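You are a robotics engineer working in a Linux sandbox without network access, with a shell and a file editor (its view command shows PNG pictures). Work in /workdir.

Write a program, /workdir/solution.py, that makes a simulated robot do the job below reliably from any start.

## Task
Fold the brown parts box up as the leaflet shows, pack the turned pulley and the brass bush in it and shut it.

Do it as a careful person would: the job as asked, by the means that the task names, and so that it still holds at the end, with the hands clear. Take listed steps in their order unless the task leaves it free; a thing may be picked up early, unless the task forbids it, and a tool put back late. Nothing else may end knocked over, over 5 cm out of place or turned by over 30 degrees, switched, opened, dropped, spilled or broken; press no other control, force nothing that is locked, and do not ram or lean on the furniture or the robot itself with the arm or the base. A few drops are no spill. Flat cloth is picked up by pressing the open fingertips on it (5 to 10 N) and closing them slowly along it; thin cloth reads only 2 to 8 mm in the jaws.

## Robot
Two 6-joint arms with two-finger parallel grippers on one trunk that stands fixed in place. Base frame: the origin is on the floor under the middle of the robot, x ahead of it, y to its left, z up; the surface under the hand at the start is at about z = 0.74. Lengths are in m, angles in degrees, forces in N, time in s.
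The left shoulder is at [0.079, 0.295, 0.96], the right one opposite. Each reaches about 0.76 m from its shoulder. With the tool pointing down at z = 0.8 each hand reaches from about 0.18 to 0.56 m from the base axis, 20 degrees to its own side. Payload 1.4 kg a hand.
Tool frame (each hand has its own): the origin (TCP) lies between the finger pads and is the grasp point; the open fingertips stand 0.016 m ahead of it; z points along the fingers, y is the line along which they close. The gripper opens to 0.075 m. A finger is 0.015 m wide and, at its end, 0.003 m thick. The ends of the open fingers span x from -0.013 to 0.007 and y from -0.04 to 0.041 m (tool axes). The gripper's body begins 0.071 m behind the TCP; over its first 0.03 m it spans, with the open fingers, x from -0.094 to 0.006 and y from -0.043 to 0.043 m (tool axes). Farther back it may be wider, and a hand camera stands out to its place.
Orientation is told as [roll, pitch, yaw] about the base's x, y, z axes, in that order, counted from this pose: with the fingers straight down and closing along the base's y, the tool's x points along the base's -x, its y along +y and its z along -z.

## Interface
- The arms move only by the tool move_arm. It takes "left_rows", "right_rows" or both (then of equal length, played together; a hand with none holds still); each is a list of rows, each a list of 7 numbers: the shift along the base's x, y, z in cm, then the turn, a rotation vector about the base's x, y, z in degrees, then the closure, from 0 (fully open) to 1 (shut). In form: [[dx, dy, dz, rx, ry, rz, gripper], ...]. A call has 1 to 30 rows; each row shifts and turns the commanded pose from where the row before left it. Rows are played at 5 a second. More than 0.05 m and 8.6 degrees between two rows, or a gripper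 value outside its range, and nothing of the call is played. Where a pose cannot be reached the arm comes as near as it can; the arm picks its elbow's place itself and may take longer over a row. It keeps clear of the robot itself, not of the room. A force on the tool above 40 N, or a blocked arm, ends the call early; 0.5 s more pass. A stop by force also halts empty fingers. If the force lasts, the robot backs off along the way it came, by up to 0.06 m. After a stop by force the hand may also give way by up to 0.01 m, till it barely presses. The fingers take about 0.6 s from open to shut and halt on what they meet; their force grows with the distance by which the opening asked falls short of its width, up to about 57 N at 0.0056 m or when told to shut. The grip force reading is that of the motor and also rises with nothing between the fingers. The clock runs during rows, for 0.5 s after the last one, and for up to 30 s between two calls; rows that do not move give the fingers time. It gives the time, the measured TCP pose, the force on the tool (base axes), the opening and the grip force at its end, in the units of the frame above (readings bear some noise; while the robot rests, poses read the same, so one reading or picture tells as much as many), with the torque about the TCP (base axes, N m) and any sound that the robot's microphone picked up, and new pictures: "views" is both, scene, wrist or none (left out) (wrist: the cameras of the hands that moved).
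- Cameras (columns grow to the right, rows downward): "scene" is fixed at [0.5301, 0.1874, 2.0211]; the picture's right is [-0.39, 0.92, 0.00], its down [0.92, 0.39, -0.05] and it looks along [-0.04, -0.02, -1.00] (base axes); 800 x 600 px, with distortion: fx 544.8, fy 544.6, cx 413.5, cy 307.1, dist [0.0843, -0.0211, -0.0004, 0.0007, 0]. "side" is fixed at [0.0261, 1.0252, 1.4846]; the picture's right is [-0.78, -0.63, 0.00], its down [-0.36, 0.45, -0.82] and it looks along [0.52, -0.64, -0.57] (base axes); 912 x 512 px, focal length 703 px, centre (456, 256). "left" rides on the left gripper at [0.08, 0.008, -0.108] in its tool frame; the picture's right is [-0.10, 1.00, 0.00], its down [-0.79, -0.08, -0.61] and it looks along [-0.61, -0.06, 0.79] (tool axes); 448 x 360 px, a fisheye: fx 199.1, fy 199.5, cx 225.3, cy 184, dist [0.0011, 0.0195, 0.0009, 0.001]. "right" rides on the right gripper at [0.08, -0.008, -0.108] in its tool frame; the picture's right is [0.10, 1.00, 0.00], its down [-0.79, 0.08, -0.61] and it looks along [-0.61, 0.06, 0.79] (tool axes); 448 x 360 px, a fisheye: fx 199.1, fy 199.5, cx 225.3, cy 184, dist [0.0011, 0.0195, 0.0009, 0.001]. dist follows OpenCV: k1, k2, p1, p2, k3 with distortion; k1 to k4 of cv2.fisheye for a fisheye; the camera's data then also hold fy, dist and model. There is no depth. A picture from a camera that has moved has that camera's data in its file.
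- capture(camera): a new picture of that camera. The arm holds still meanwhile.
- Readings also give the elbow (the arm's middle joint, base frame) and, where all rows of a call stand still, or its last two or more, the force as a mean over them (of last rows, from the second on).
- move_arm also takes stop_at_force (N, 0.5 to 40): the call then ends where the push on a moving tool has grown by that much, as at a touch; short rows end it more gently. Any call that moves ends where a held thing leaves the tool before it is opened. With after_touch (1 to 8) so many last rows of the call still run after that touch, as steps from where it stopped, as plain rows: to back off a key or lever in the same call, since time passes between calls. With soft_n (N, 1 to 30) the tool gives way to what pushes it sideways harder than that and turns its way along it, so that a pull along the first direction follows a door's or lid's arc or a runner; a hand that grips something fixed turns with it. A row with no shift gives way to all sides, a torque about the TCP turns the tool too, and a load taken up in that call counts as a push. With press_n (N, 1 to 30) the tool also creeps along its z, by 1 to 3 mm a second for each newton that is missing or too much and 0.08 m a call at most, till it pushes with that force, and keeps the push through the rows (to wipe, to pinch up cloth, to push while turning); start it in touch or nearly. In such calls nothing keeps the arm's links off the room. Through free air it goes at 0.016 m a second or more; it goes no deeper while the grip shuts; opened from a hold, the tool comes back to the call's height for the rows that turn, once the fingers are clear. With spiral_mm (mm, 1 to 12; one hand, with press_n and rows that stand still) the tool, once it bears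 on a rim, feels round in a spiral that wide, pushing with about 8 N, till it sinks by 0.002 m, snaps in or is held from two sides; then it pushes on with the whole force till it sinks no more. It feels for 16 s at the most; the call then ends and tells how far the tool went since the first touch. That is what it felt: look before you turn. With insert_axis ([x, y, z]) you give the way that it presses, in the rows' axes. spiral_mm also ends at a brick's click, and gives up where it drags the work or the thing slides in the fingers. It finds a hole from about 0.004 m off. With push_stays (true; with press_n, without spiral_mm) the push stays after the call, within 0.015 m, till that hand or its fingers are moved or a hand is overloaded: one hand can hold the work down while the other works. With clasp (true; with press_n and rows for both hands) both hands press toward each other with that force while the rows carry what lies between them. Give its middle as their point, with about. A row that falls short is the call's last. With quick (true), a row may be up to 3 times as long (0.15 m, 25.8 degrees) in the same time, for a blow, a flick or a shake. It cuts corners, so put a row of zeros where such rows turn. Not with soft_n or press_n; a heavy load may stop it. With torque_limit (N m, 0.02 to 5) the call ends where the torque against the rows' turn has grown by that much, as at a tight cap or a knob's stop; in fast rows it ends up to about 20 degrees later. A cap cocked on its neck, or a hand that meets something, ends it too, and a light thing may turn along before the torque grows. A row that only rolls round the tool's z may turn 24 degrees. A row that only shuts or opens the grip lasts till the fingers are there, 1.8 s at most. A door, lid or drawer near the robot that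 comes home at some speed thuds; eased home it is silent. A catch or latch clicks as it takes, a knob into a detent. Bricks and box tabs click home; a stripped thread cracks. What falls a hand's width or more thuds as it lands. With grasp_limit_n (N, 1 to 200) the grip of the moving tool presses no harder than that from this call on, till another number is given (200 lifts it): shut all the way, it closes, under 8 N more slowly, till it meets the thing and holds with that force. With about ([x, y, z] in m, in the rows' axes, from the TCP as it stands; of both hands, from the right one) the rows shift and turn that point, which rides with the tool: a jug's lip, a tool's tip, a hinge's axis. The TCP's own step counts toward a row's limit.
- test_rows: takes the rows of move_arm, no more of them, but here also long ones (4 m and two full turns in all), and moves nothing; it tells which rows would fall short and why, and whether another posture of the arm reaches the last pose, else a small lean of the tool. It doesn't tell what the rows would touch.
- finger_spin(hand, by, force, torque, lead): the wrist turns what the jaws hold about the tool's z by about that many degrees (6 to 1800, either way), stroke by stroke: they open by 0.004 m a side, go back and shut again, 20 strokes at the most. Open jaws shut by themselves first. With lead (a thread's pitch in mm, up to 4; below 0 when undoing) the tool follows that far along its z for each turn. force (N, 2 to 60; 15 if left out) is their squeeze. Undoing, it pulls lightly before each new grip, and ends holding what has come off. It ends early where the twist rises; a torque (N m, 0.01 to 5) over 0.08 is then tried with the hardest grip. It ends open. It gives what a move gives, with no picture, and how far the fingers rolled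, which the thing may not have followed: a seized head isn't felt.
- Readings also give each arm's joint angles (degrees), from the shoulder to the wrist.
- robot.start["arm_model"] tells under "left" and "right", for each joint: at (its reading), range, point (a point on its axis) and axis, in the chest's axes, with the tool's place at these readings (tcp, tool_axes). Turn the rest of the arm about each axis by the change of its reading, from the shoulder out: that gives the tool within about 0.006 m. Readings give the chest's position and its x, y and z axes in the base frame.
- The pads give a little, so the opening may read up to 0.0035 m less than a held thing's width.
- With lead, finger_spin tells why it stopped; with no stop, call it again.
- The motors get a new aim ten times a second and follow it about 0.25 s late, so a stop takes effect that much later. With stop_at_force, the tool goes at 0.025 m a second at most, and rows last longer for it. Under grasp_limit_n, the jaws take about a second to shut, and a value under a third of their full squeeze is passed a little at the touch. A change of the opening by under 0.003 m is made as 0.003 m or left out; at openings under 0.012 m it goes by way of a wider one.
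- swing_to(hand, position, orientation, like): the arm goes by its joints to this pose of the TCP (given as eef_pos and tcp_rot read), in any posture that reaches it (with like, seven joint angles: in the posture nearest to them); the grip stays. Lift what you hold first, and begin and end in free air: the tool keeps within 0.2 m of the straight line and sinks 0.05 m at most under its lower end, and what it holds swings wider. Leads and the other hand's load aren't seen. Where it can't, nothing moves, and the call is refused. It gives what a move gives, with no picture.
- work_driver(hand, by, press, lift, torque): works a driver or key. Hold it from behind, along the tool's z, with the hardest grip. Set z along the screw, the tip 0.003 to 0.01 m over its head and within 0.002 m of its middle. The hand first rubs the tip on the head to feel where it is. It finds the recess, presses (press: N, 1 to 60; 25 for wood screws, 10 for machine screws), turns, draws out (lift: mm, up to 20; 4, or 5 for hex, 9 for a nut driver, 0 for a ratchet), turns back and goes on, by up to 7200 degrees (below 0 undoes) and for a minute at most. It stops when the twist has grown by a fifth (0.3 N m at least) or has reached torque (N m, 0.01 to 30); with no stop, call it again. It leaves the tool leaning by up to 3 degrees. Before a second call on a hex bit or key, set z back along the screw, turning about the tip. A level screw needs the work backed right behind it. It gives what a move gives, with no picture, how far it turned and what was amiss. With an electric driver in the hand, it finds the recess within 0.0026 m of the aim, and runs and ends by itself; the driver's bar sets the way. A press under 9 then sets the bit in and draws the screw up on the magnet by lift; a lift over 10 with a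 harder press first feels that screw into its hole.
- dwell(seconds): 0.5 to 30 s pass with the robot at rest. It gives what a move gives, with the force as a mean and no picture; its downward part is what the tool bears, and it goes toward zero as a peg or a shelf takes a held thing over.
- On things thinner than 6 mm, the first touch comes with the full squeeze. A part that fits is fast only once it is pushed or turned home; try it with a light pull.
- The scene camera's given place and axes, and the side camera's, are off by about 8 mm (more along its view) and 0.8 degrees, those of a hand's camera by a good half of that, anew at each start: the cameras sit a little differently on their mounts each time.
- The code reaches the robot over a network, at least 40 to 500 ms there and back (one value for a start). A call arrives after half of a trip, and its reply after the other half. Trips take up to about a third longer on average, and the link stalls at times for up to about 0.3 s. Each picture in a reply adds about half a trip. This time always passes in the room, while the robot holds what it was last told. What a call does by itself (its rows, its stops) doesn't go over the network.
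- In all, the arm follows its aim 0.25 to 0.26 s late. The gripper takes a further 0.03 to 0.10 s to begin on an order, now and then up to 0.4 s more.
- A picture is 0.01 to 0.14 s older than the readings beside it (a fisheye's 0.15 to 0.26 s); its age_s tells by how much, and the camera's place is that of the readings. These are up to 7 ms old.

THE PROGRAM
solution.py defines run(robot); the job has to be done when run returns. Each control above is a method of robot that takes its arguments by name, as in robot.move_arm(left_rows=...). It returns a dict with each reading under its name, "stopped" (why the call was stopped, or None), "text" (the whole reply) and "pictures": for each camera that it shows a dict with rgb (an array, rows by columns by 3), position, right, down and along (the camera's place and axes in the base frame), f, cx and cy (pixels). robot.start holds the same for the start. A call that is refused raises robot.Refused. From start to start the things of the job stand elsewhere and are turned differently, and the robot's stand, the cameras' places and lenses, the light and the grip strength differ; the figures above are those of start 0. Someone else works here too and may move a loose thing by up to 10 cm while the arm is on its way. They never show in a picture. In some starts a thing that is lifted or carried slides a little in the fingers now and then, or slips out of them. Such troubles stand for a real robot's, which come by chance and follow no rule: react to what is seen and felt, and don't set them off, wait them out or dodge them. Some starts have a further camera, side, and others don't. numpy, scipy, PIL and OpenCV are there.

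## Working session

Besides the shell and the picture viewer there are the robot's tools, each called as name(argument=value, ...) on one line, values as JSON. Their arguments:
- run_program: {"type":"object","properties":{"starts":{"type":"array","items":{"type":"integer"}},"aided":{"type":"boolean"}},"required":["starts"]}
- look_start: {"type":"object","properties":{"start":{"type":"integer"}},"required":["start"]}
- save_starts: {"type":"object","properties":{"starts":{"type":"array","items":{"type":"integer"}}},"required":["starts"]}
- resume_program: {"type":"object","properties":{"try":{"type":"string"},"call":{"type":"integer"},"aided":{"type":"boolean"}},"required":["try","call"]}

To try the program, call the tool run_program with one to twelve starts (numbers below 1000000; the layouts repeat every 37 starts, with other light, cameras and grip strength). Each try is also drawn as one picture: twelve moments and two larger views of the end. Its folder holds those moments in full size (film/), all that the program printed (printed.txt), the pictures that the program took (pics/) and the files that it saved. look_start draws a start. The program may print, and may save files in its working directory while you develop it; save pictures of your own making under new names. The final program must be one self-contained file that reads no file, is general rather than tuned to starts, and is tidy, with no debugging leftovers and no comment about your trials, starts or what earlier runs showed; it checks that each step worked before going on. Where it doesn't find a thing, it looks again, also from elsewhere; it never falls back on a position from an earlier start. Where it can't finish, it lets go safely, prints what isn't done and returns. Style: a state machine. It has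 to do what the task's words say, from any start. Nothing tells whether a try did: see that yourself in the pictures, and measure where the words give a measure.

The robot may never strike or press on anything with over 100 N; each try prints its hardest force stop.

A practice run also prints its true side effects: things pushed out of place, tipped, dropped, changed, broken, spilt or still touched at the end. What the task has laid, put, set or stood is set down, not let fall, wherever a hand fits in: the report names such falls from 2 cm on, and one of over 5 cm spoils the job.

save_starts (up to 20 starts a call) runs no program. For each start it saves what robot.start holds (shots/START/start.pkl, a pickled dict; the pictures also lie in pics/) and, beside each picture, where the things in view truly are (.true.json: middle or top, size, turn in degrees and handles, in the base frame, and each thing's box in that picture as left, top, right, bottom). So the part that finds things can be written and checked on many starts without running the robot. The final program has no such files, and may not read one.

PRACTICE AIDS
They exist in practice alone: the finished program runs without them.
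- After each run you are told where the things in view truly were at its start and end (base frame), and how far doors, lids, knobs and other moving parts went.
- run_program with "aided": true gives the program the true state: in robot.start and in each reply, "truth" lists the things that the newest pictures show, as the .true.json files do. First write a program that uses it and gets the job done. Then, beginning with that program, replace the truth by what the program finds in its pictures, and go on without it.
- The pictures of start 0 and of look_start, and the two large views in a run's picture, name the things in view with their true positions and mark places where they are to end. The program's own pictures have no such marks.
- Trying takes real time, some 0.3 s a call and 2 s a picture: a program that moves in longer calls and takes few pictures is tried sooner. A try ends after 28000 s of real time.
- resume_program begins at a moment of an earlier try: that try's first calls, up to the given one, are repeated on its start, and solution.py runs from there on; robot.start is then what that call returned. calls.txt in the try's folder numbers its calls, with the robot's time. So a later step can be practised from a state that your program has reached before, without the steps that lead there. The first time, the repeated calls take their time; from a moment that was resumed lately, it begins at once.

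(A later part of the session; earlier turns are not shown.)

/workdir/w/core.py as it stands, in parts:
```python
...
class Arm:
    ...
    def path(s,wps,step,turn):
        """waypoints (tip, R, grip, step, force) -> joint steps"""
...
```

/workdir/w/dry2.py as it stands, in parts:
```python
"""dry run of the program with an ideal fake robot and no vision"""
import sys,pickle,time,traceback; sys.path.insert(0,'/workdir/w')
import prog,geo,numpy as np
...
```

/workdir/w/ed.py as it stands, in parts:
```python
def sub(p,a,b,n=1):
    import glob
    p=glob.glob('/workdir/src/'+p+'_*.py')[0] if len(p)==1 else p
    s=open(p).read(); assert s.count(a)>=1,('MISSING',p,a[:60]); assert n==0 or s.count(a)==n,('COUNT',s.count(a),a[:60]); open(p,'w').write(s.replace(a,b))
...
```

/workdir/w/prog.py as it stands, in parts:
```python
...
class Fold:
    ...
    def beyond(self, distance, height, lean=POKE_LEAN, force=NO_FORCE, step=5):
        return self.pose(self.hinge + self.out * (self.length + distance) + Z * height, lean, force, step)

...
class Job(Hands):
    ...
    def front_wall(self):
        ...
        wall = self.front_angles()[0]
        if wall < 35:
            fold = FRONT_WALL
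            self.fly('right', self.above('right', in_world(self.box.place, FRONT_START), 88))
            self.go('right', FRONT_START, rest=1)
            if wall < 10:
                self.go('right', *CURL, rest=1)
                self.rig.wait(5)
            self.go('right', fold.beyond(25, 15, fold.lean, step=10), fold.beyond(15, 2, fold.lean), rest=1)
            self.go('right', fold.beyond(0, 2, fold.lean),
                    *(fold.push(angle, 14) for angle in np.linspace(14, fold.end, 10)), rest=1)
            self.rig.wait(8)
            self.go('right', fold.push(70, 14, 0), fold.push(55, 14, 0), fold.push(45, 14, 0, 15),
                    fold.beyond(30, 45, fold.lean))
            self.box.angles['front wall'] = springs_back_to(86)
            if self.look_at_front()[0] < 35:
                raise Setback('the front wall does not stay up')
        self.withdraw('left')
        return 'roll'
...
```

```bash
cd /workdir; sed -n '112,140p;180,200p' runs/131_start3917/out.txt | cut -c1-260; echo; sed -n '25,48p' runs/131_start3888/out.txt | cut -c1-260; sed -n 1965p w/prog.py
```

```text
 315  715.0   locate v73 r OK  m210 c0.01 s0.00 [367.0 -15.2 -79.9] mv [-0.1 1.9 0.3] err [1.0 3.8 0.2] | lbe-12 | T lbe-13
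 319  723.2  locate v74 l OK  m101 c0.00 s0.00 [367.1 -16.7 -80.3] mv [0.1 -1.5 -0.4] err [1.1 2.3 -0.2]
 332  757.9  locate v75 r OK  m206 c0.01 s0.00 [367.7 -14.6 -79.9] mv [0.6 2.1 0.4] err [1.7 4.4 0.3] | lbe85 | T lbe88
 333  757.9  TRUE turn_ear [366.0 -19.0 -80.1]  ls88 lbe88
 335  764.6 ===== front_wall
 335  764.6 carry_box [360.0 -80.0 -10.0]
 338  768.4  locate v76 r OK  m158 c0.00 s0.00 [367.7 -19.0 -80.4] mv [-0.0 -4.4 -0.5] err [1.7 0.0 -0.3]
 345  783.5  locate v77 r OK  m164 c0.01 s0.00 [357.8 -77.2 -10.2] mv [-2.2 2.8 -0.2] err [1.8 2.8 0.1]
 348  791.7  locate v78 l OK  m167 c0.01 s0.00 [356.0 -77.6 -10.4] mv [-1.8 -0.4 -0.2] err [0.0 2.4 -0.0]
 352  800.9 locate v79 r OK  m160 c0.01 s0.00 [356.1 -77.4 -10.2] mv [0.0 0.2 0.2] err [0.1 2.6 0.1]
 352  800.9 poke right inner wall 85 11 4
 359  820.6  TRUE poke [356.0 -80.0 -10.3]  wt41 iw1
 361  823.3 locate v80 r OK  m127 c0.01 s0.00 [357.0 -77.2 -10.3] mv [0.9 0.2 -0.1] err [1.0 2.8 0.1] | wt42 | T wt41
 367  842.2  STOPPED stopped in row 5 (right hand): the force on the tool passed its limit at 40 N (the readings are from after the stop); the commanded pose is now the measured one
 367  842.2 SETBACK stopped in row 5 (right hand): the force on the tool passed its limit at 40 N (the readings are from after the stop); the commanded pose is now the measured one @ enter:1829 front_wall:1965 go:1419 move:918 play:896
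 368  842.2 TRUE setback   fw14 wt44
 368  842.2 back_off
 376  857.7 ===== front_wall
 379  863.0  locate v81 l OK  m134 c0.01 s0.08 [355.8 -77.5 -10.3] mv [-1.2 -0.4 -0.0] err [-0.2 2.5 -0.1]
 387  886.8  STOPPED stopped in row 5 (right hand): the force on the tool passed its limit at 40 N (the readings are from after the stop); the commanded pose is now the measured one
 387  886.8 SETBACK stopped in row 5 (right hand): the force on the tool passed its limit at 40 N (the readings are from after the stop); the commanded pose is now the measured one @ enter:1829 front_wall:1965 go:1419 move:918 play:896
 388  886.8 TRUE setback   fw18
 388  886.8 back_off
 396  902.4 ===== front_wall
 399  907.7  locate v82 l FAIL  m122 c0.00 s0.16 [355.8 -77.5 -10.3] mv [0.0 0.0 0.0] err [-0.2 1.5 -0.2]
 401  910.0  locate v83 l FAIL  m129 c0.01 s0.16 [355.8 -77.5 -10.3] mv [0.0 0.0 0.0] err [-0.2 1.5 -0.2]
 403  913.2  locate v84 l FAIL  m103 c0.01 s0.17 [355.8 -77.5 -10.3] mv [0.0 0.0 0.0] err [-0.2 1.5 -0.2]
 405  915.6  locate v85 l OK  m109 c0.01 s0.00 [357.0 -78.2 -10.2] mv [1.2 -0.7 0.1] err [1.0 0.8 -0.0]
 418  960.9 locate v86 r OK  m105 c0.03 s0.00 [357.2 -77.9 -10.1] mv [0.2 0.4 0.1] err [1.2 1.1 0.1] | fw47 wt38 iw10 | T fw48 wt42
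 461 1029.5   TEXT heard: click, click
 461 1029.5   go r [10.0 -58.0 14.3] miss [-3.3 -0.9 1.6] op 9.0 /19 F [0.3 1.0 24.8]
 462 1031.4   go r [10.0 -58.0 15.9] miss [-2.3 -0.6 2.2] op 9.0 /19 F [-0.5 2.0 0.0]
 463 1032.8   go r [10.0 -51.5 15.9] miss [-0.8 -3.8 0.0] op 23.9 /0 F [-1.2 -0.3 0.5]
 464 1034.5  go r [10.0 -51.5 90.0] miss [1.9 -2.4 -1.3] op 23.9 /0 F [0.7 0.3 -0.5]
 468 1042.7 locate v88 r OK  m142 c0.01 s0.00 [355.3 -76.8 -10.2] mv [-0.6 1.6 0.0] err [-0.7 2.2 -0.3] | fw89 wt82 iw98 | T fw90 wt80 iw99
 468 1042.7 ===== wings
 468 1042.7 carry_box [265.0 -40.0 -70.0]
 471 1047.9  locate v89 r OK  m150 c0.01 s0.00 [357.8 -78.1 -9.9] mv [2.6 -1.3 0.4] err [1.8 0.9 0.1]
 478 1063.1  locate v90 r OK  m131 c0.00 s0.00 [266.0 -41.3 -70.6] mv [1.0 -1.3 -0.6] err [2.0 3.7 -0.3]
 478 1063.1 fold_over left left wing
 481 1067.6   locate v91 r OK  m124 c0.01 s0.00 [264.5 -41.5 -70.4] mv [-1.5 -0.2 0.1] err [0.5 3.5 -0.2]
 485 1076.4  locate v92 l OK  m94 c0.01 s0.00 [265.8 -42.8 -70.2] mv [1.3 -1.3 0.3] err [1.8 2.2 0.1]
 485 1076.4  poke left left wing 33 9
 496 1096.3   TRUE poke [264.0 -45.0 -70.3]  ls90 rs91 rfe90 fw90 iw99 lw8
 498 1100.4   STOPPED stopped in row 7 (left hand): the force on the tool passed its limit at 40 N (the readings are from after the stop); the commanded pose is now the measured one
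 498 1100.4 SETBACK stopped in row 7 (left hand): the force on the tool passed its limit at 40 N (the readings are from after the stop); the commanded pose is now the measured one @ enter:1829 wings:2037 fold_over:1614 go:1419 move:918 play:896
 499 1100.4 TRUE setback   
 499 1100.4 back_off
 507 1115.3 ===== wings
 507 1115.3 fold_over left left wing

  38   87.7 set_down pulley [317.0 -137.7 4.0] [330.0 -360.0 4.0] 30
  45   97.2  TRUE set_down [392.0 66.0 -68.7]   p[325.0 -361.0 8.0] b[520.0 -128.0 9.0]
  45   97.2 pick bush (15,5,25,-10,35,-20,-28,42,48)
  48  102.2  spot v21 bush OK 0.63 [521.7 -122.6] err [1.7 5.4]
  50  104.6  spot v22 bush OK 0.70 [521.0 -121.8] err [1.0 6.2]
  54  113.0 set_down bush [523.5 -123.9 8.5] [550.0 -230.0 8.5] 30
  61  121.0  TRUE set_down    p[325.0 -361.0 8.0] b[543.0 -234.0 9.0]
  61  121.0 ===== place
  64  128.0 locate v23 l OK  m193 c0.01 s0.00 [393.0 73.4 -67.9] mv [1.4 2.2 0.4] err [1.0 7.4 0.8]
  64  128.0 push_blank [385.0 0.0 -90.0]
  67  133.3  locate v24 l OK L m122 c0.01 s0.00 [391.1 73.9 -68.3] mv [-1.8 0.5 -0.4] err [-0.9 7.9 0.3]
  72  146.3  locate v25 l OK  m215 c0.02 s0.00 [369.5 32.0 -66.3] mv [12.3 18.0 -2.0] err [-0.5 5.0 0.3]
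  72  146.3 push_blank [385.0 0.0 -90.0]
  76  159.3  locate v26 r OK  m90 c0.01 s0.00 [369.9 29.5 -66.4] mv [0.5 -2.5 -0.0] err [-0.1 2.5 0.2]
  77  165.9  STOPPED stopped in row 26 (right hand): the force on the tool passed its limit at 40 N (the readings are from after the stop); the commanded pose is now the measured one
  77  165.9 SETBACK stopped in row 26 (right hand): the force on the tool passed its limit at 40 N (the readings are from after the stop); the commanded pose is now the measured one @ enter:1829 place:1909 bring_to:1570 push_blank:1532 move:918 play:896
  78  165.9 TRUE setback [406.0 3.0 -89.2]  
  78  165.9 back_off
  86  181.3 ===== place
  89  185.7 locate v27 l OK  m204 c0.02 s0.00 [400.6 4.1 -86.9] mv [30.7 -25.4 -20.5] err [1.6 7.1 0.5]
  92  190.0 locate v28 l OK L m123 c0.01 s0.00 [398.4 1.9 -87.3] mv [-2.2 -2.2 -0.4] err [-0.6 4.9 0.1]
  94  193.7 locate v29 l OK L m147 c0.01 s0.00 [399.2 2.1 -87.2] mv [0.7 0.2 0.1] err [0.2 5.1 0.2]
  96  198.7 locate v30 l OK L m138 c0.01 s0.00 [399.1 2.3 -87.2] mv [-0.1 0.2 0.0] err [0.1 5.3 0.2]
  98  204.2 locate v31 l OK L m174 c0.00 s0.00 [399.0 2.4 -87.2] mv [-0.1 0.1 0.0] err [0.0 5.4 0.2]
            self.go('right', fold.beyond(0, 2, fold.lean),
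```

```bash
cd /workdir; cat src/g_plan.py; ls runs/131_start3917 | head -30; ls runs/131_start3917/s_*
```

```text
# ---------------------------------------------------------------- where to work

Station = namedtuple('Station', 'usual moments angles swing', defaults=((0,),))
STANDING = {'left side': 90, 'right side': 90}
WALLED = {name: 90 for name in NAMES if name.endswith(('side', 'ear'))}
ROLLED = {'front wall': 90, 'wall top': 82, 'inner wall': 98}


def stations():
    """For each stage: the box's usual place, the hands' most awkward poses there, how the box is folded, and the
    turns through which it arrives."""
    def both(worker, holder, poses):
        return [{worker: pose, other(worker): holder} for pose in poses]

    def folding(folds):
        return [moment for hand, fold in folds.items() for moment in both(hand, fold.holder, fold.key_poses())]

    def turning(sx, sy):
        grips = ((1, -20, 0), (1, 25, 0), (1, 148, 0), (1, 88, 50)) if sy > 0 else (
            (1, -20, 0), (1, 0, 0), (1, 70, 0), (1, 40, 50), (-1, 35, 0), (-1, 140, 0), (-1, 84, 50))
        poses = [ear_pinch(sx, sy, angle, sx * flip, lift=lift) for flip, angle, lift in grips]
        moments = both(SIDE_NAME[sx], ear_holder(sx, sy), poses) + [{SIDE_NAME[-sx]: raised(ear_holder(sx, sy), 60)}]
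        return Station(vec(385, 0, -90), moments, STANDING)

    front = (both('right', INNER_WALL.holder, [INNER_WALL.beyond(15, 0), FRONT_START, *FRONT_WALL.key_poses()[1:]])
             + both('right', ROLL_HOLDER, [ROLL_UP[0], ROLL_OVER[4], astride(9, 0)])
             + [{'left': shifted(ROLL_HOLDER, -35, 0, 0)}])
    lid = (folding({'left': FLAP}) + both('left', TOP_HOLDER, [
        flap_pinch(0, 50, 30, 25), flap_pinch(50, 50, 0), shifted(lid_push(10, 0), 0, 55, 0), lid_push(88, 40)])
           + both('right', BACKSTOP, [Tuck(55, 116).both(), Tuck(90, 90).rear_only(0, 40, NO_FORCE)])
           + [{'right': pose} for pose in (OFF_THE_TOP, BEFORE_TUCK)]
           + [{'right': part_in_box(part, part.slot)} for part in PARTS])
    return {'sides': Station(vec(385, 0, -90), folding(SIDES), {}),
            **{ear_name(*ear): turning(*ear) for ear in EARS},
            'front': Station(vec(360, -60, 0), front, WALLED, (-60, -40, -20, 0)),
            'wings': Station(vec(285, 0, -90), folding(WINGS), WALLED | ROLLED),
            'lid': Station(vec(355, -65, 0), lid, WALLED | ROLLED, (-60, -40, -20, 0))}


STATIONS = stations()


def compose(places, offsets):
    """Places after moves that are given in the box frame."""
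    return places + dot(about_z(places[..., 2]), offsets[..., None, :])


def from_column(points):
    """How far points are from the column that carries the trunk."""
    return np.maximum(points[..., 0] - 90, abs(points[..., 1]) - 130)


def push_choices():
    """Pushes of one fingertip on the flat blank's edge: the fingertip's way, and the blank's moves along it."""
    def covered(out, along):
        return on_blank(BLANK, RIM + out * RIM_OUT + along * cross(Z, RIM_OUT)) >= 0

    free = covered(-4, 11) & covered(-4, -11) & (norm(RIM_OUT) > 0)
    for out, along in product((6, 16, 30), (-12, 0, 12)):
        free &= ~covered(out, along)
    ways, moves, gyration = [], [], 135
    for point, out in zip(RIM[free][::3] * (1, 1, 0), RIM_OUT[free][::3]):
        for slant, length in product((-12, 0, 12), (35, 70, 120, 170)):
            direction, lever = about_z(slant) @ -out, point - BLANK_MIDDLE
            rate = cross(lever, direction)[2] / gyration ** 2 + 1e-6
            pivot = BLANK_MIDDLE + cross(Z, direction) / rate
            turns = np.degrees(np.linspace(0, length, 5) * np.sign(rate) / norm(point - pivot))
            moves.append(pivot - about_z(turns) @ pivot + turns[:, None] * Z)
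            ways.append([point + 20 * out, *placed(moves[-1], [point + out])[:, 0]])
    return np.array(ways), np.array(moves), RIM[free][::5]


class Planner:
    """Chooses places for the box and the parts, and ways to get them there."""

    OFFSETS = grid(span(140, 20), span(180, 20), span(50, 10))
    WAYS, MOVES, EDGE = push_choices()
    STANCES = [(hand, tilt, spin) for tilt in (0, 18, 35, -22) for spin in (0, 65, -65) for hand in HANDS]

    def __init__(self, rig, room):
        self.rig, self.room = rig, room
        self.shunned = {name: [] for name in STATIONS}
        self.places = {name: self.best_place(name) for name in STATIONS}
        self.stances = np.zeros(room.SHAPE, int)
        for bit, (hand, tilt, spin) in enumerate(self.STANCES):
            self.stances |= (self.reach(hand, room.cells, tilt, spin) > 12).reshape(room.SHAPE) << bit

    def best_place(self, name):
        places = STATIONS[name].usual + self.OFFSETS
        return places[np.argmin(self.shortfall(name, places) + .04 * distance(self.OFFSETS, 0))]

    def shun(self, name, place):
        """Gives up a place at which a hand has lacked room."""
        self.shunned[name].append(place)
        self.places[name] = self.best_place(name)

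    def reach(self, hand, points, tilt, spin=0):
        """The margin of a hand that faces away from its shoulder with its tip at these points."""
        R = about_z(azimuth(self.rig.arms[hand], points)) @ rotation(-Y * tilt) @ pointing(spin)
        return self.rig.margin(hand, points - R @ TIP, R)[0]

    def margin(self, hand, pose, places):
        R = about_z(places[:, 2]) @ pose.turn
        return self.rig.margin(hand, placed(places, [pose.at])[:, 0] - R @ pose.point, R)

    def shortfall(self, name, places):
        """By how many mm a stage's work lacks room at each of these places."""
        station, reach, apart = STATIONS[name], np.inf, np.inf
        for moment in station.moments:
            margins, balls = zip(*(self.margin(hand, pose, places) for hand, pose in moment.items()))
            reach = np.minimum(reach, np.min(margins, 0))
            apart = np.minimum(apart, gap_between(*balls)) if len(balls) == 2 else apart
        touched = [pose.at for moment in station.moments for pose in moment.values() if pose.at[2] < 8]
        footing = self.room.on_table(placed(places, touched + [vec(-30, 30), vec(30, 30)])).min(1)
        card = placed(places, np.vstack(placed(grid([0], [0], station.swing), card_points(station.angles, 40))))
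        trunk = np.where(card[..., 2] > 15, card[..., 0] - TRUNK_FRONT, from_column(card)).min(1)
        lacks = (12 - reach, 22 - apart, 25 - footing, 20 - self.room.from_leaflet(card).min(1), 15 - trunk,
                 *(45 - distance(places, place) for place in self.shunned[name]))
        return sum(np.maximum(lack, 0) for lack in lacks)

    def suits(self, name, place, lenience=0):
        here, there = self.shortfall(name, np.array([place, self.places[name]]))
        return here < there + 8 + 2 * lenience and distance(place, self.places[name]) < 35 + 6 * lenience

    def stances_for(self, ways):
        """The stances, as bits, that can push along these ways. Fingers that point along their way would dig in."""
        bits = np.bitwise_and.reduce(self.room.lookup(self.stances, ways), -1)
        course = np.diff(ways, axis=-2)
        outward_share = {hand: cos(atan2(course[..., 1], course[..., 0]) - azimuth(arm, ways[..., 1:, :]))
                         for hand, arm in self.rig.arms.items()}
        for bit, (hand, tilt, _) in enumerate(self.STANCES):
            bits &= ~(((tilt * outward_share[hand]).max(-1) > 9) << bit)
        return bits

    def push(self, place, goal, parts, futile):
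        """The first of a row of pushes that takes the flat blank to a goal: stance, fingertip's way, next place."""
        def leeway(places):
            edge = placed(places, self.EDGE)
            room = [self.room.from_leaflet(edge) - 25, from_column(edge) - 10, *(norm(edge - at) - 50 for at in parts)]
            return np.minimum(np.min(room, (0, -1)), self.room.on_table(placed(places, [BLANK_MIDDLE]))[..., 0] - 90)

        beam, firsts, best = place[None], None, (np.inf, None)
        least = min(0, leeway(place) - 3)
        for depth in range(7):
            tips = placed(beam, self.WAYS.reshape(-1, 3)).reshape(len(beam), *self.WAYS.shape)
            stances = self.stances_for(tips)
            good = (stances > 0) & (self.room.on_table(tips).min(-1) > 15)
            for at in parts:
                good &= norm(tips - at).min(-1) > 55
            for at in futile:
                good &= norm(tips[..., 0, :] - at) > 25
            origin, choice = np.nonzero(good)
            places = compose(beam[origin, None], self.MOVES[choice][:, [2, 4]])
            cost = distance(places[:, 1], goal) + np.where(leeway(places).min(1) < least, np.inf, 0)
            order = np.argsort(cost)[:np.isfinite(cost).sum()]
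            if not len(order):
                break
            keep = order[np.sort(np.unique(np.rint(places[order, 1] / (30, 30, 10)), True, axis=0)[1])[:25]]
            if firsts is None:
                openers = [(stances[0, k], tips[0, k], after) for k, after in zip(choice, places[:, 1])]
            beam, firsts = places[keep, 1], keep if firsts is None else firsts[origin[keep]]
            best = min(best, (cost[keep[0]] + 20 * depth, firsts[0]), key=lambda entry: entry[0])
            if cost[keep[0]] < 20:
                break
        if best[1] is None:
            raise Setback('there is no way to push the blank')
        bits, way, after = openers[best[1]]
        return self.STANCES[int(bits & -bits).bit_length() - 1], way, after

    def route(self, place, goal, angles):
        """Places on the way to a goal, bent to the right as far as the card needs to clear the leaflet."""
        count = int(distance(place, goal) / 12) + 2
        bulge = np.minimum(1, 2 - abs(np.linspace(-2, 2, count)))[:, None] * -Y
        routes = way_between(place, goal, count) + np.multiply.outer((0, 25, 50, 75, 100), bulge)
        gaps = self.room.from_leaflet(placed(routes, card_points(angles))).min(-1)
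        return routes[np.argmax(np.minimum(gaps.min(1), min(45, *gaps[0, [0, -1]])))]

    def carry(self, place, goal, angles):
        """The grip on a side wall that takes the box farthest toward a goal, and the places on the way."""
        places = self.route(place, goal, angles)
        best = None
        for hand, sx, flip in product(HANDS, (-1, 1), (1, -1)):
            margin = np.minimum(*(self.margin(hand, wall_pinch(sx, flip, lift=lift), places)[0] for lift in (0, 40)))
            count = np.cumprod(margin > 3).sum()
            if count > 1 and (best is None or (count, margin[:count].min()) > best[0]):
                best = (count, margin[:count].min()), (hand, sx, flip, places[:count])
        if best is None:
            raise Setback('no hand reaches a side of the box')
        return best[1]

    def work_area(self, place):
        """Points that the card or a fingertip will pass."""
        points = []
        for name, station in STATIONS.items():
            points += [*placed(self.route(place, self.places[name], station.angles), card_points(station.angles)),
                       placed(self.places[name], [pose.at for moment in station.moments for pose in moment.values()])]
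            place = self.places[name]
        return cKDTree(np.vstack(points) * (1, 1, 0))

    def spot(self, area, origin, tilt, others):
        """A place on the table where a part is out of the way."""
        cells = self.room.cells
        cells = cells[(self.room.on_table(cells) > 40) & (cells[:, 0] > 210) & (cells[:, 1] < 50)]
        good = (self.reach('right', cells, tilt) > 12) & (self.reach('right', cells, PACKING_TILT) > 25)
        for at in others:
            good &= norm(cells - at) > 75
        cells = cells[good]
        if not len(cells):
            raise Setback('there is no room for the parts')
        return cells[np.argmax(np.minimum(area.query(cells)[0], 100) + np.minimum(self.room.on_table(cells), 70) / 2
                               - .04 * norm(cells - origin))]


calls.txt
film
film.png
out.txt
pics
printed.txt
prog_used.txt
s_0.pkl
s_100.pkl
s_105.pkl
s_108.pkl
s_11.pkl
s_113.pkl
s_116.pkl
s_118.pkl
s_120.pkl
s_122.pkl
s_124.pkl
s_126.pkl
s_129.pkl
s_131.pkl
s_133.pkl
s_135.pkl
s_137.pkl
s_139.pkl
s_142.pkl
s_146.pkl
s_166.pkl
s_170.pkl
s_174.pkl
runs/131_start3917/s_0.pkl
runs/131_start3917/s_100.pkl
runs/131_start3917/s_105.pkl
runs/131_start3917/s_108.pkl
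runs/131_start3917/s_11.pkl
runs/131_start3917/s_113.pkl
runs/131_start3917/s_116.pkl
runs/131_start3917/s_118.pkl
runs/131_start3917/s_120.pkl
runs/131_start3917/s_122.pkl
runs/131_start3917/s_124.pkl
runs/131_start3917/s_126.pkl
runs/131_start3917/s_129.pkl
runs/131_start3917/s_131.pkl
runs/131_start3917/s_133.pkl
runs/131_start3917/s_135.pkl
runs/131_start3917/s_137.pkl
runs/131_start3917/s_139.pkl
runs/131_start3917/s_142.pkl
runs/131_start3917/s_146.pkl
runs/131_start3917/s_166.pkl
runs/131_start3917/s_170.pkl
runs/131_start3917/s_174.pkl
runs/131_start3917/s_194.pkl
runs/131_start3917/s_195.pkl
runs/131_start3917/s_198.pkl
runs/131_start3917/s_205.pkl
runs/131_start3917/s_208.pkl
runs/131_start3917/s_212.pkl
runs/131_start3917/s_224.pkl
runs/131_start3917/s_237.pkl
runs/131_start3917/s_241.pkl
runs/131_start3917/s_248.pkl
runs/131_start3917/s_251.pkl
runs/131_start3917/s_255.pkl
runs/131_start3917/s_268.pkl
runs/131_start3917/s_272.pkl
runs/131_start3917/s_276.pkl
runs/131_start3917/s_288.pkl
runs/131_start3917/s_29.pkl
runs/131_start3917/s_301.pkl
runs/131_start3917/s_305.pkl
runs/131_start3917/s_312.pkl
runs/131_start3917/s_315.pkl
runs/131_start3917/s_319.pkl
runs/131_start3917/s_332.pkl
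runs/131_start3917/s_335.pkl
runs/131_start3917/s_338.pkl
runs/131_start3917/s_345.pkl
runs/131_start3917/s_348.pkl
runs/131_start3917/s_352.pkl
runs/131_start3917/s_361.pkl
runs/131_start3917/s_376.pkl
runs/131_start3917/s_379.pkl
runs/131_start3917/s_396.pkl
runs/131_start3917/s_399.pkl
runs/131_start3917/s_401.pkl
runs/131_start3917/s_403.pkl
runs/131_start3917/s_405.pkl
runs/131_start3917/s_418.pkl
runs/131_start3917/s_419.pkl
runs/131_start3917/s_421.pkl
runs/131_start3917/s_468.pkl
runs/131_start3917/s_471.pkl
runs/131_start3917/s_478.pkl
runs/131_start3917/s_481.pkl
runs/131_start3917/s_485.pkl
runs/131_start3917/s_507.pkl
runs/131_start3917/s_510.pkl
runs/131_start3917/s_514.pkl
runs/131_start3917/s_530.pkl
runs/131_start3917/s_534.pkl
runs/131_start3917/s_538.pkl
runs/131_start3917/s_555.pkl
runs/131_start3917/s_556.pkl
runs/131_start3917/s_559.pkl
runs/131_start3917/s_566.pkl
runs/131_start3917/s_569.pkl
runs/131_start3917/s_573.pkl
runs/131_start3917/s_593.pkl
runs/131_start3917/s_594.pkl
runs/131_start3917/s_597.pkl
runs/131_start3917/s_601.pkl
runs/131_start3917/s_619.pkl
runs/131_start3917/s_62.pkl
runs/131_start3917/s_622.pkl
runs/131_start3917/s_647.pkl
runs/131_start3917/s_669.pkl
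runs/131_start3917/s_672.pkl
runs/131_start3917/s_675.pkl
runs/131_start3917/s_686.pkl
runs/131_start3917/s_704.pkl
runs/131_start3917/s_707.pkl
runs/131_start3917/s_78.pkl
runs/131_start3917/s_81.pkl
runs/131_start3917/s_84.pkl
runs/131_start3917/s_89.pkl
runs/131_start3917/s_92.pkl
runs/131_start3917/s_97.pkl
```

```bash
cd /workdir; cat > w/cfg.py <<'E'
TRACE=['poke'];PEEK=['poke'];GO=('front_wall',);PEEKGO=('front_wall',);CAM='scene';MAXSET=0
RESUME='/workdir/runs/131_start3917/s_335.pkl';STOP='roll'
E
./build; sed -n 360,370p runs/131_start3917/calls.txt | cut -c1-300; grep -n "def \|PEEKGO" w/dbg.py | head -50
```

```text
360 823.3 s move_arm
361 823.5 s capture
362 826.9 s move_arm
363 828.8 s move_arm
364 832.3 s move_arm
365 837.9 s dwell
366 840.6 s move_arm
367 842.2 s move_arm
368 842.3 s capture
369 845.2 s move_arm
370 846.7 s move_arm
11:def log(*a):
13:def fmt(x):
23:def true_place(T):
35:def true_angles(T):
37:def true_parts(T):
40:    def __init__(s,r): s.r=r; s.start=r.start; s.Refused=r.Refused; s.aided='truth' in r.start
41:    def __getattr__(s,name):
42:        def call(**k):
54:def peek(label='',cam='scene'):
64:def traced(cls,name,after=None,quiet=False):
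67:    def g(self,*a,**k):
76:def save_view(view,**extra):
81:def checkpoint():
85:def install():
87:    def view_init(s,*a,**k): vi(s,*a,**k); s.truth=STATE['truth']; s.table=a[2:]
90:    def fit(*a,**k): STATE['fit']=fe(*a,**k); return STATE['fit']
93:    def locate(s,view,guesses=({},),calibrate=False):
104:    def find_part_(*a,**k): STATE['part']=fp(*a,**k); return STATE['part']
106:    def spot_part(s,view,part,*a,**k):
114:        def after(s,res,hand,*poses,**k):
118:                if STATE.get('state') in CFG.get('PEEKGO',()): peek(cam=CFG.get('CAM','scene'))
121:        def split(s,hand,*poses,**k):
128:    def enter(s,state):
142:def run(robot):
160:def old_whites_(D,hand):
166:def old_whites(D,hand): return list(old_whites_(D,hand))
167:def load_view(path):
```

resume_program(try="131_start3917", call=335, aided=true)

```text
start 3917: the program ran to its end; ended at 854 s after 44 calls; force stops 1, the hardest at 40 N; side effects: pk box is still touched; pk box inner is still touched; picture: runs/132_start3917/film.png
truly, at the start (base frame, m): brown parts box middle [0.348, 0.081, 0.741], turned -154.0 degrees; turned pulley middle [0.266, -0.115, 0.748], turned 175.0 degrees; brown parts box inside top [0.349, 0.079, 0.743], turned -154.0 degrees; brass bush middle [0.244, -0.22, 0.749], turned -104.0 degrees; brown parts box right lid wing middle [0.33, -0.127, 0.741], turned to 0.0 degrees (shut 90.0, open 0.0); brown parts box right back ear middle [0.279, -0.051, 0.741], turned to 0.0 degrees (shut 90.0, open 0.0); brown parts box right side middle [0.24, 0.028, 0.741], turned to -0.0 degrees (shut 90.0, open 0.0); brown parts box lid middle [0.426, -0.077, 0.741], turned to -0.0 degrees (shut 90.0, open 0.0); brown parts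 box right front ear middle [0.201, 0.106, 0.741], turned to -0.0 degrees (shut 90.0, open 0.0); brown parts box back wall middle [0.388, 0.0, 0.741], turned to -0.0 degrees (shut 90.0, open 0.0); brown parts box front wall middle [0.308, 0.162, 0.741], turned to -0.0 degrees (shut 90.0, open 0.0); brown parts box lid flap middle [0.462, -0.15, 0.741], turned to -0.0 degrees (shut 90.0, open 0.0); brown parts box wall top middle [0.293, 0.191, 0.741], turned to -0.0 degrees (shut 90.0, open 0.0); brown parts box inner wall middle [0.279, 0.22, 0.741], turned to -0.0 degrees (shut 90.0, open 0.0); brown parts box left lid wing middle [0.524, -0.032, 0.741], turned to 0.0 degrees (shut 90.0, open 0.0); brown parts box left side middle [0.456, 0.134, 0.741], turned to -0.0 degrees (shut 90.0, open 0.0)
truly, at the end (base frame, m): brown parts box middle [0.357, -0.081, 0.741], turned -10.0 degrees; turned pulley middle [0.496, -0.31, 0.748], turned 81.0 degrees; brown parts box inside top [0.357, -0.079, 0.743], turned -10.0 degrees; brass bush middle [0.415, -0.42, 0.749], turned -118.0 degrees; brown parts box wall top middle [0.335, -0.198, 0.76], turned to 46.5 degrees (shut 90.0, open 0.0); brown parts box inner wall middle [0.333, -0.212, 0.788], turned to 2.3 degrees (shut 90.0, open 0.0); brown parts box front wall middle [0.341, -0.169, 0.749], turned to 15.2 degrees (shut 90.0, open 0.0); brown parts box left back ear middle [0.305, -0.011, 0.772], turned to 87.6 degrees (shut 90.0, open 0.0); brown parts box left side middle [0.266, -0.064, 0.771], turned to 87.8 degrees (shut 90.0, open 0.0); brown parts box back wall middle [0.373, 0.009, 0.741], turned to 0.0 degrees (shut 90.0, open 0.0); brown parts box left front ear middle [0.283, -0.13, 0.772], turned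 to 82.4 degrees (shut 90.0, open 0.0); brown parts box right back ear middle [0.429, -0.033, 0.771], turned to 87.7 degrees (shut 90.0, open 0.0); brown parts box right front ear middle [0.408, -0.153, 0.771], turned to 82.4 degrees (shut 90.0, open 0.0); brown parts box right side middle [0.447, -0.097, 0.771], turned to 88.5 degrees (shut 90.0, open 0.0); brown parts box lid middle [0.388, 0.093, 0.742], turned to 0.0 degrees (shut 90.0, open 0.0); brown parts box left lid wing middle [0.283, 0.115, 0.742], turned to 0.3 degrees (shut 90.0, open 0.0)
truly, parts that move: brown parts box right lid wing turns from 90 (shut) to 0 (open) degrees: 0 at the start, -0.1 to 0.4 on the way, 0.4 at the end; brown parts box right back ear turns from 90 (shut) to 0 (open) degrees: 0 at the start, -32.3 to 148.2 on the way, 87.7 at the end; brown parts box right side turns from 90 (shut) to 0 (open) degrees: -0 at the start, -0 to 148.1 on the way, 88.5 at the end; brown parts box lid turns from 90 (shut) to 0 (open) degrees: -0 at the start, -0.1 to 1.4 on the way, 0 at the end; brown parts box right front ear turns from 90 (shut) to 0 (open) degrees: -0 at the start, -32.3 to 139.6 on the way, 82.4 at the end; brown parts box back wall turns from 90 (shut) to 0 (open) degrees: -0 at the start, -1.5 to 0.1 on the way, 0 at the end; brown parts box front wall turns from 90 (shut) to 0 (open) degrees: -0 at the start, -0.1 to 28.4 on the way, 15.2 at the end; brown parts box lid flap turns from 90 (shut) to 0 (open) degrees: -0 at the start, -0 to -0 on the way, 0 at the end
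The box is folded, packed and shut.
```

```bash
cd /workdir; w/gl2 132_start3917 | tail -22 | cut -c1-200; ls runs/132_start3917/pics | tail -5
```

```text
 338 locate v1 r OK  m167 c0.01 s0.00 [367.4 -18.8 -80.3] mv [-0.3 -4.2 -0.5] err [1.4 0.2 -0.2]
 339  go r [91.5 0.0 38.0] miss [-1.2 -4.1 -0.2] op 40.0 /0 F [-0.0 0.9 0.4] |[366.0 -19.0 -80.1]  ls88 rs88 lfe82 rfe82 lbe88 rbe88 wt1
 341  go r [91.5 0.0 38.0] miss [-1.8 -1.2 -1.3] op 2.1 /50 F [-0.0 0.5 3.6] |rs90
 344  go r [91.5 0.0 38.0] miss [0.8 0.4 -2.1] op 25.1 /0 F [-0.3 0.1 0.5] |[357.0 -80.0 -10.5]  
 348 locate v2 r OK  m164 c0.00 s0.00 [357.5 -78.1 -10.3] mv [-2.5 1.9 -0.3] err [0.5 1.9 0.2]
 351 locate v3 l OK  m159 c0.01 s0.00 [356.3 -78.3 -10.4] mv [-1.2 -0.2 -0.1] err [-0.7 1.7 0.0]
 355 locate v4 r OK  m161 c0.01 s0.00 [356.8 -78.4 -10.4] mv [0.5 -0.1 0.0] err [-0.2 1.6 0.1]
 355 poke right inner wall 85 11 4
 356   go r [0.0 -183.6 0.0] miss [0.5 3.9 0.0] op 38.8 /4 F [-2.2 -9.1 5.6] |rs88
 358   go r [0.0 -169.8 42.9] miss [1.3 -1.2 -5.0] op 38.6 /4 F [0.7 -8.6 0.6] |fw8 wt12 iw11
 360   go r [0.0 -147.4 60.4] miss [1.0 -8.7 -5.6] op 38.6 /3 F [-0.4 -6.8 2.5] |wt31 iw15
 362   go r [0.0 -128.8 66.0] miss [1.2 4.6 -6.9] op 38.4 /1 F [-1.8 -3.7 4.0] |fw-0 wt74 iw13
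 365   go r [0.0 -208.6 42.3] miss [-0.2 -1.6 -0.7] op 37.9 /0 F [0.8 -0.2 -0.3] |wt41 iw1
 367  TRUE poke   
 369 locate v5 r OK  m123 c0.01 s0.00 [358.0 -77.0 -10.4] mv [1.1 1.4 0.0] err [1.0 3.0 -0.1] | wt34 iw6 | T wt41
 371  go r [0.0 -186.5 12.0] miss [-3.6 -1.2 -2.4] op 0.0 /39 F [-0.6 -0.6 0.9] |
 373  go r [0.0 -116.0 44.0] miss [-1.2 -2.6 -2.7] op 0.0 /39 F [-0.8 -3.0 -2.8] |fw28 wt55 iw3
 376  go r [0.0 -136.5 2.0] miss [-3.4 -1.4 -1.3] op 0.0 /38 F [0.5 -2.3 2.5] |fw13 wt42 iw1
 378  STOPPED stopped in row 5 (right hand): the force on the tool passed its limit at 40 N (the readings are from after the stop); the commanded pose is now the m
 378 SETBACK stopped in row 5 (right hand): the force on the tool passed its limit at 40 N (the readings are from after the stop); the commanded pose is now the me
 379 TRUE setback   fw15 wt47
 379 END setbacks {'front_wall': 1} real 51 s cpu 12 s
422_scene.png
425_scene.json
425_scene.png
427_scene.json
427_scene.png
```

```bash
cd /workdir; for r in 108 110 112 113 115 119 123 128 131; do for d in runs/${r}_start*; do [ -f $d/out.txt ] || continue; grep "SETBACK stopped" $d/out.txt | sed -E 's/.*(stopped in row [0-9]+ \([a-z]+).*@ enter:[0-9]+ (.*)/\1 \2/' | while read l; do echo "$(basename $d) $l"; done; done; done | cut -c1-150; echo; for r in 115 119 123 128 131; do cat runs/${r}_start*/out.txt | grep SETBACK | sed -E 's/.*SETBACK (.{0,60}).*@ enter:[0-9]+ ([a-z_]+).*/\2: \1/' ; done | cut -c1-60 | sort | uniq -c | sort -rn
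```

```text
112_start3712 stopped in row 1 (left ears:1844 turn_ear:1584 hold:1455 move:901 play:879
112_start3718 stopped in row 18 (left place:1824 bring_to:1524 push_blank:1486 move:901 play:879
112_start3729 stopped in row 6 (right place:1824 bring_to:1524 push_blank:1486 move:901 play:879
115_start3766 stopped in row 6 (left flap:1962 fold_over:1578 go:1391 move:902 play:880
119_start3778 stopped in row 2 (right clear:1839 put_aside:1721 pick:1698 move:902 play:880
123_start3834 stopped in row 6 (right ears:1868 turn_ear:1607 hold:1477 come_down:1485 move:902 play:880
131_start3888 stopped in row 26 (right place:1909 bring_to:1570 push_blank:1532 move:918 play:896
131_start3917 stopped in row 5 (right front_wall:1965 go:1419 move:918 play:896
131_start3917 stopped in row 5 (right front_wall:1965 go:1419 move:918 play:896
131_start3917 stopped in row 7 (left wings:2037 fold_over:1614 go:1419 move:918 play:896

      5 wings: the left wing does not stand 
      5 clear: the pulley is out of reach 
      4 roll: the jaws have missed the rolled wall 
      4 pack: the part slipped out of the fingers 
      4 clear: the part slipped out of the fingers 
      3 roll: the tabs have not clicked home 
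      3 roll: the box does not show as expected 
      2 front_wall: stopped in row 5 (right hand): the force on the 
      2 ears: the left hand cannot turn the left back ear 
      2 clear: the right arm fell short 
      1 wings: stopped in row 7 (left hand): the force on the tool p
      1 place: stopped in row 26 (right hand): the force on the tool
      1 pack: the fingers have missed the bush 
      1 flap: stopped in row 6 (left hand): the force on the tool pa
      1 ears: the left hand cannot reach [547.  41.  63.] 
      1 ears: the left hand cannot reach [463.  99. 112.] 
      1 ears: the left hand cannot reach [463.  98. 112.] 
      1 ears: stopped in row 6 (right hand): the force on the tool p
      1 clear: the fingers have missed the pulley 
      1 clear: the fingers have missed the bush 
      1 clear: stopped in row 2 (right hand): the force on the tool 
      1 back_wall: the right hand has no hold on the box 
```

```bash
cd /workdir; python3 - <<'E'
import sys; sys.path.insert(0,'/workdir/w')
from ed import *
sub('j',"fold.beyond(15, 2, fold.lean), rest=1)","fold.beyond(15, 4.5, fold.lean), rest=1)")
sub('j',"self.go('right', fold.beyond(0, 2, fold.lean),","self.go('right', fold.beyond(0, 4.5, fold.lean),")
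sub('j',"for angle in np.linspace(14, fold.end, 10)), rest=1)","for angle in np.linspace(18, fold.end, 10)), rest=1)")
E
./build; sed -n '1,40p' src/c_view.py >/dev/null
```

```text
(no output)
```

resume_program(try="131_start3917", call=335, aided=true)

```text
start 3917: the program ran to its end; ended at 877 s after 51 calls; force stops 0; side effects: none; picture: runs/133_start3917/film.png
truly, at the start (base frame, m): brown parts box middle [0.348, 0.081, 0.741], turned -154.0 degrees; turned pulley middle [0.266, -0.115, 0.748], turned 175.0 degrees; brown parts box inside top [0.349, 0.079, 0.743], turned -154.0 degrees; brass bush middle [0.244, -0.22, 0.749], turned -104.0 degrees; brown parts box right lid wing middle [0.33, -0.127, 0.741], turned to 0.0 degrees (shut 90.0, open 0.0); brown parts box right back ear middle [0.279, -0.051, 0.741], turned to 0.0 degrees (shut 90.0, open 0.0); brown parts box right side middle [0.24, 0.028, 0.741], turned to -0.0 degrees (shut 90.0, open 0.0); brown parts box lid middle [0.426, -0.077, 0.741], turned to -0.0 degrees (shut 90.0, open 0.0); brown parts box right front ear middle [0.201, 0.106, 0.741], turned to -0.0 degrees (shut 90.0, open 0.0); brown parts box back wall middle [0.388, 0.0, 0.741], turned to -0.0 degrees (shut 90.0, open 0.0); brown parts box front wall middle [0.308, 0.162, 0.741], turned to -0.0 degrees (shut 90.0, open 0.0); brown parts box lid flap middle [0.462, -0.15, 0.741], turned to -0.0 degrees (shut 90.0, open 0.0); brown parts box wall top middle [0.293, 0.191, 0.741], turned to -0.0 degrees (shut 90.0, open 0.0); brown parts box inner wall middle [0.279, 0.22, 0.741], turned to -0.0 degrees (shut 90.0, open 0.0); brown parts box left lid wing middle [0.524, -0.032, 0.741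], turned to 0.0 degrees (shut 90.0, open 0.0); brown parts box left side middle [0.456, 0.134, 0.741], turned to -0.0 degrees (shut 90.0, open 0.0)
truly, at the end (base frame, m): brown parts box middle [0.356, -0.08, 0.741], turned -10.0 degrees; turned pulley middle [0.496, -0.31, 0.748], turned 81.0 degrees; brown parts box inside top [0.357, -0.078, 0.743], turned -10.0 degrees; brass bush middle [0.415, -0.42, 0.749], turned -118.0 degrees; brown parts box left back ear middle [0.303, -0.01, 0.773], turned to 87.6 degrees (shut 90.0, open 0.0); brown parts box left side middle [0.263, -0.063, 0.771], turned to 84.6 degrees (shut 90.0, open 0.0); brown parts box back wall middle [0.373, 0.009, 0.742], turned to 0.0 degrees (shut 90.0, open 0.0); brown parts box right back ear middle [0.431, -0.033, 0.773], turned to 87.7 degrees (shut 90.0, open 0.0); brown parts box left front ear middle [0.281, -0.129, 0.773], turned to 82.7 degrees (shut 90.0, open 0.0); brown parts box inner wall middle [0.339, -0.175, 0.821], turned to 1.2 degrees (shut 90.0, open 0.0); brown parts box front wall middle [0.342, -0.159, 0.764], turned to 49.9 degrees (shut 90.0, open 0.0); brown parts box right side middle [0.449, -0.097, 0.771], turned to 84.8 degrees (shut 90.0, open 0.0); brown parts box wall top middle [0.338, -0.177, 0.789], turned to 43.1 degrees (shut 90.0, open 0.0); brown parts box right front ear middle [0.409, -0.153, 0.773], turned to 82.9 degrees (shut 90.0, open 0.0); brown parts box lid middle [0.388, 0.093, 0.742], turned to -0.0 degrees (shut 90.0, open 0.0); brown parts box left lid wing middle [0.282, 0.116, 0.742], turned to 0.3 degrees (shut 90.0, open 0.0)
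truly, parts that move: brown parts box right lid wing turns from 90 (shut) to 0 (open) degrees: 0 at the start, 0 to 0.4 on the way, 0.4 at the end; brown parts box right back ear turns from 90 (shut) to 0 (open) degrees: 0 at the start, 0 to 87.8 on the way, 87.7 at the end; brown parts box right side turns from 90 (shut) to 0 (open) degrees: -0 at the start, -0 to 89.5 on the way, 84.8 at the end; brown parts box lid turns from 90 (shut) to 0 (open) degrees: -0 at the start, -0.1 to 0.2 on the way, -0 at the end; brown parts box right front ear turns from 90 (shut) to 0 (open) degrees: -0 at the start, -0 to 90.5 on the way, 82.9 at the end; brown parts box back wall turns from 90 (shut) to 0 (open) degrees: -0 at the start, -0.5 to 0.1 on the way, 0 at the end; brown parts box front wall turns from 90 (shut) to 0 (open) degrees: -0 at the start, -0 to 89 on the way, 49.9 at the end; brown parts box lid flap turns from 90 (shut) to 0 (open) degrees: -0 at the start, -0 to -0 on the way, 0 at the end
The box is folded, packed and shut.
```

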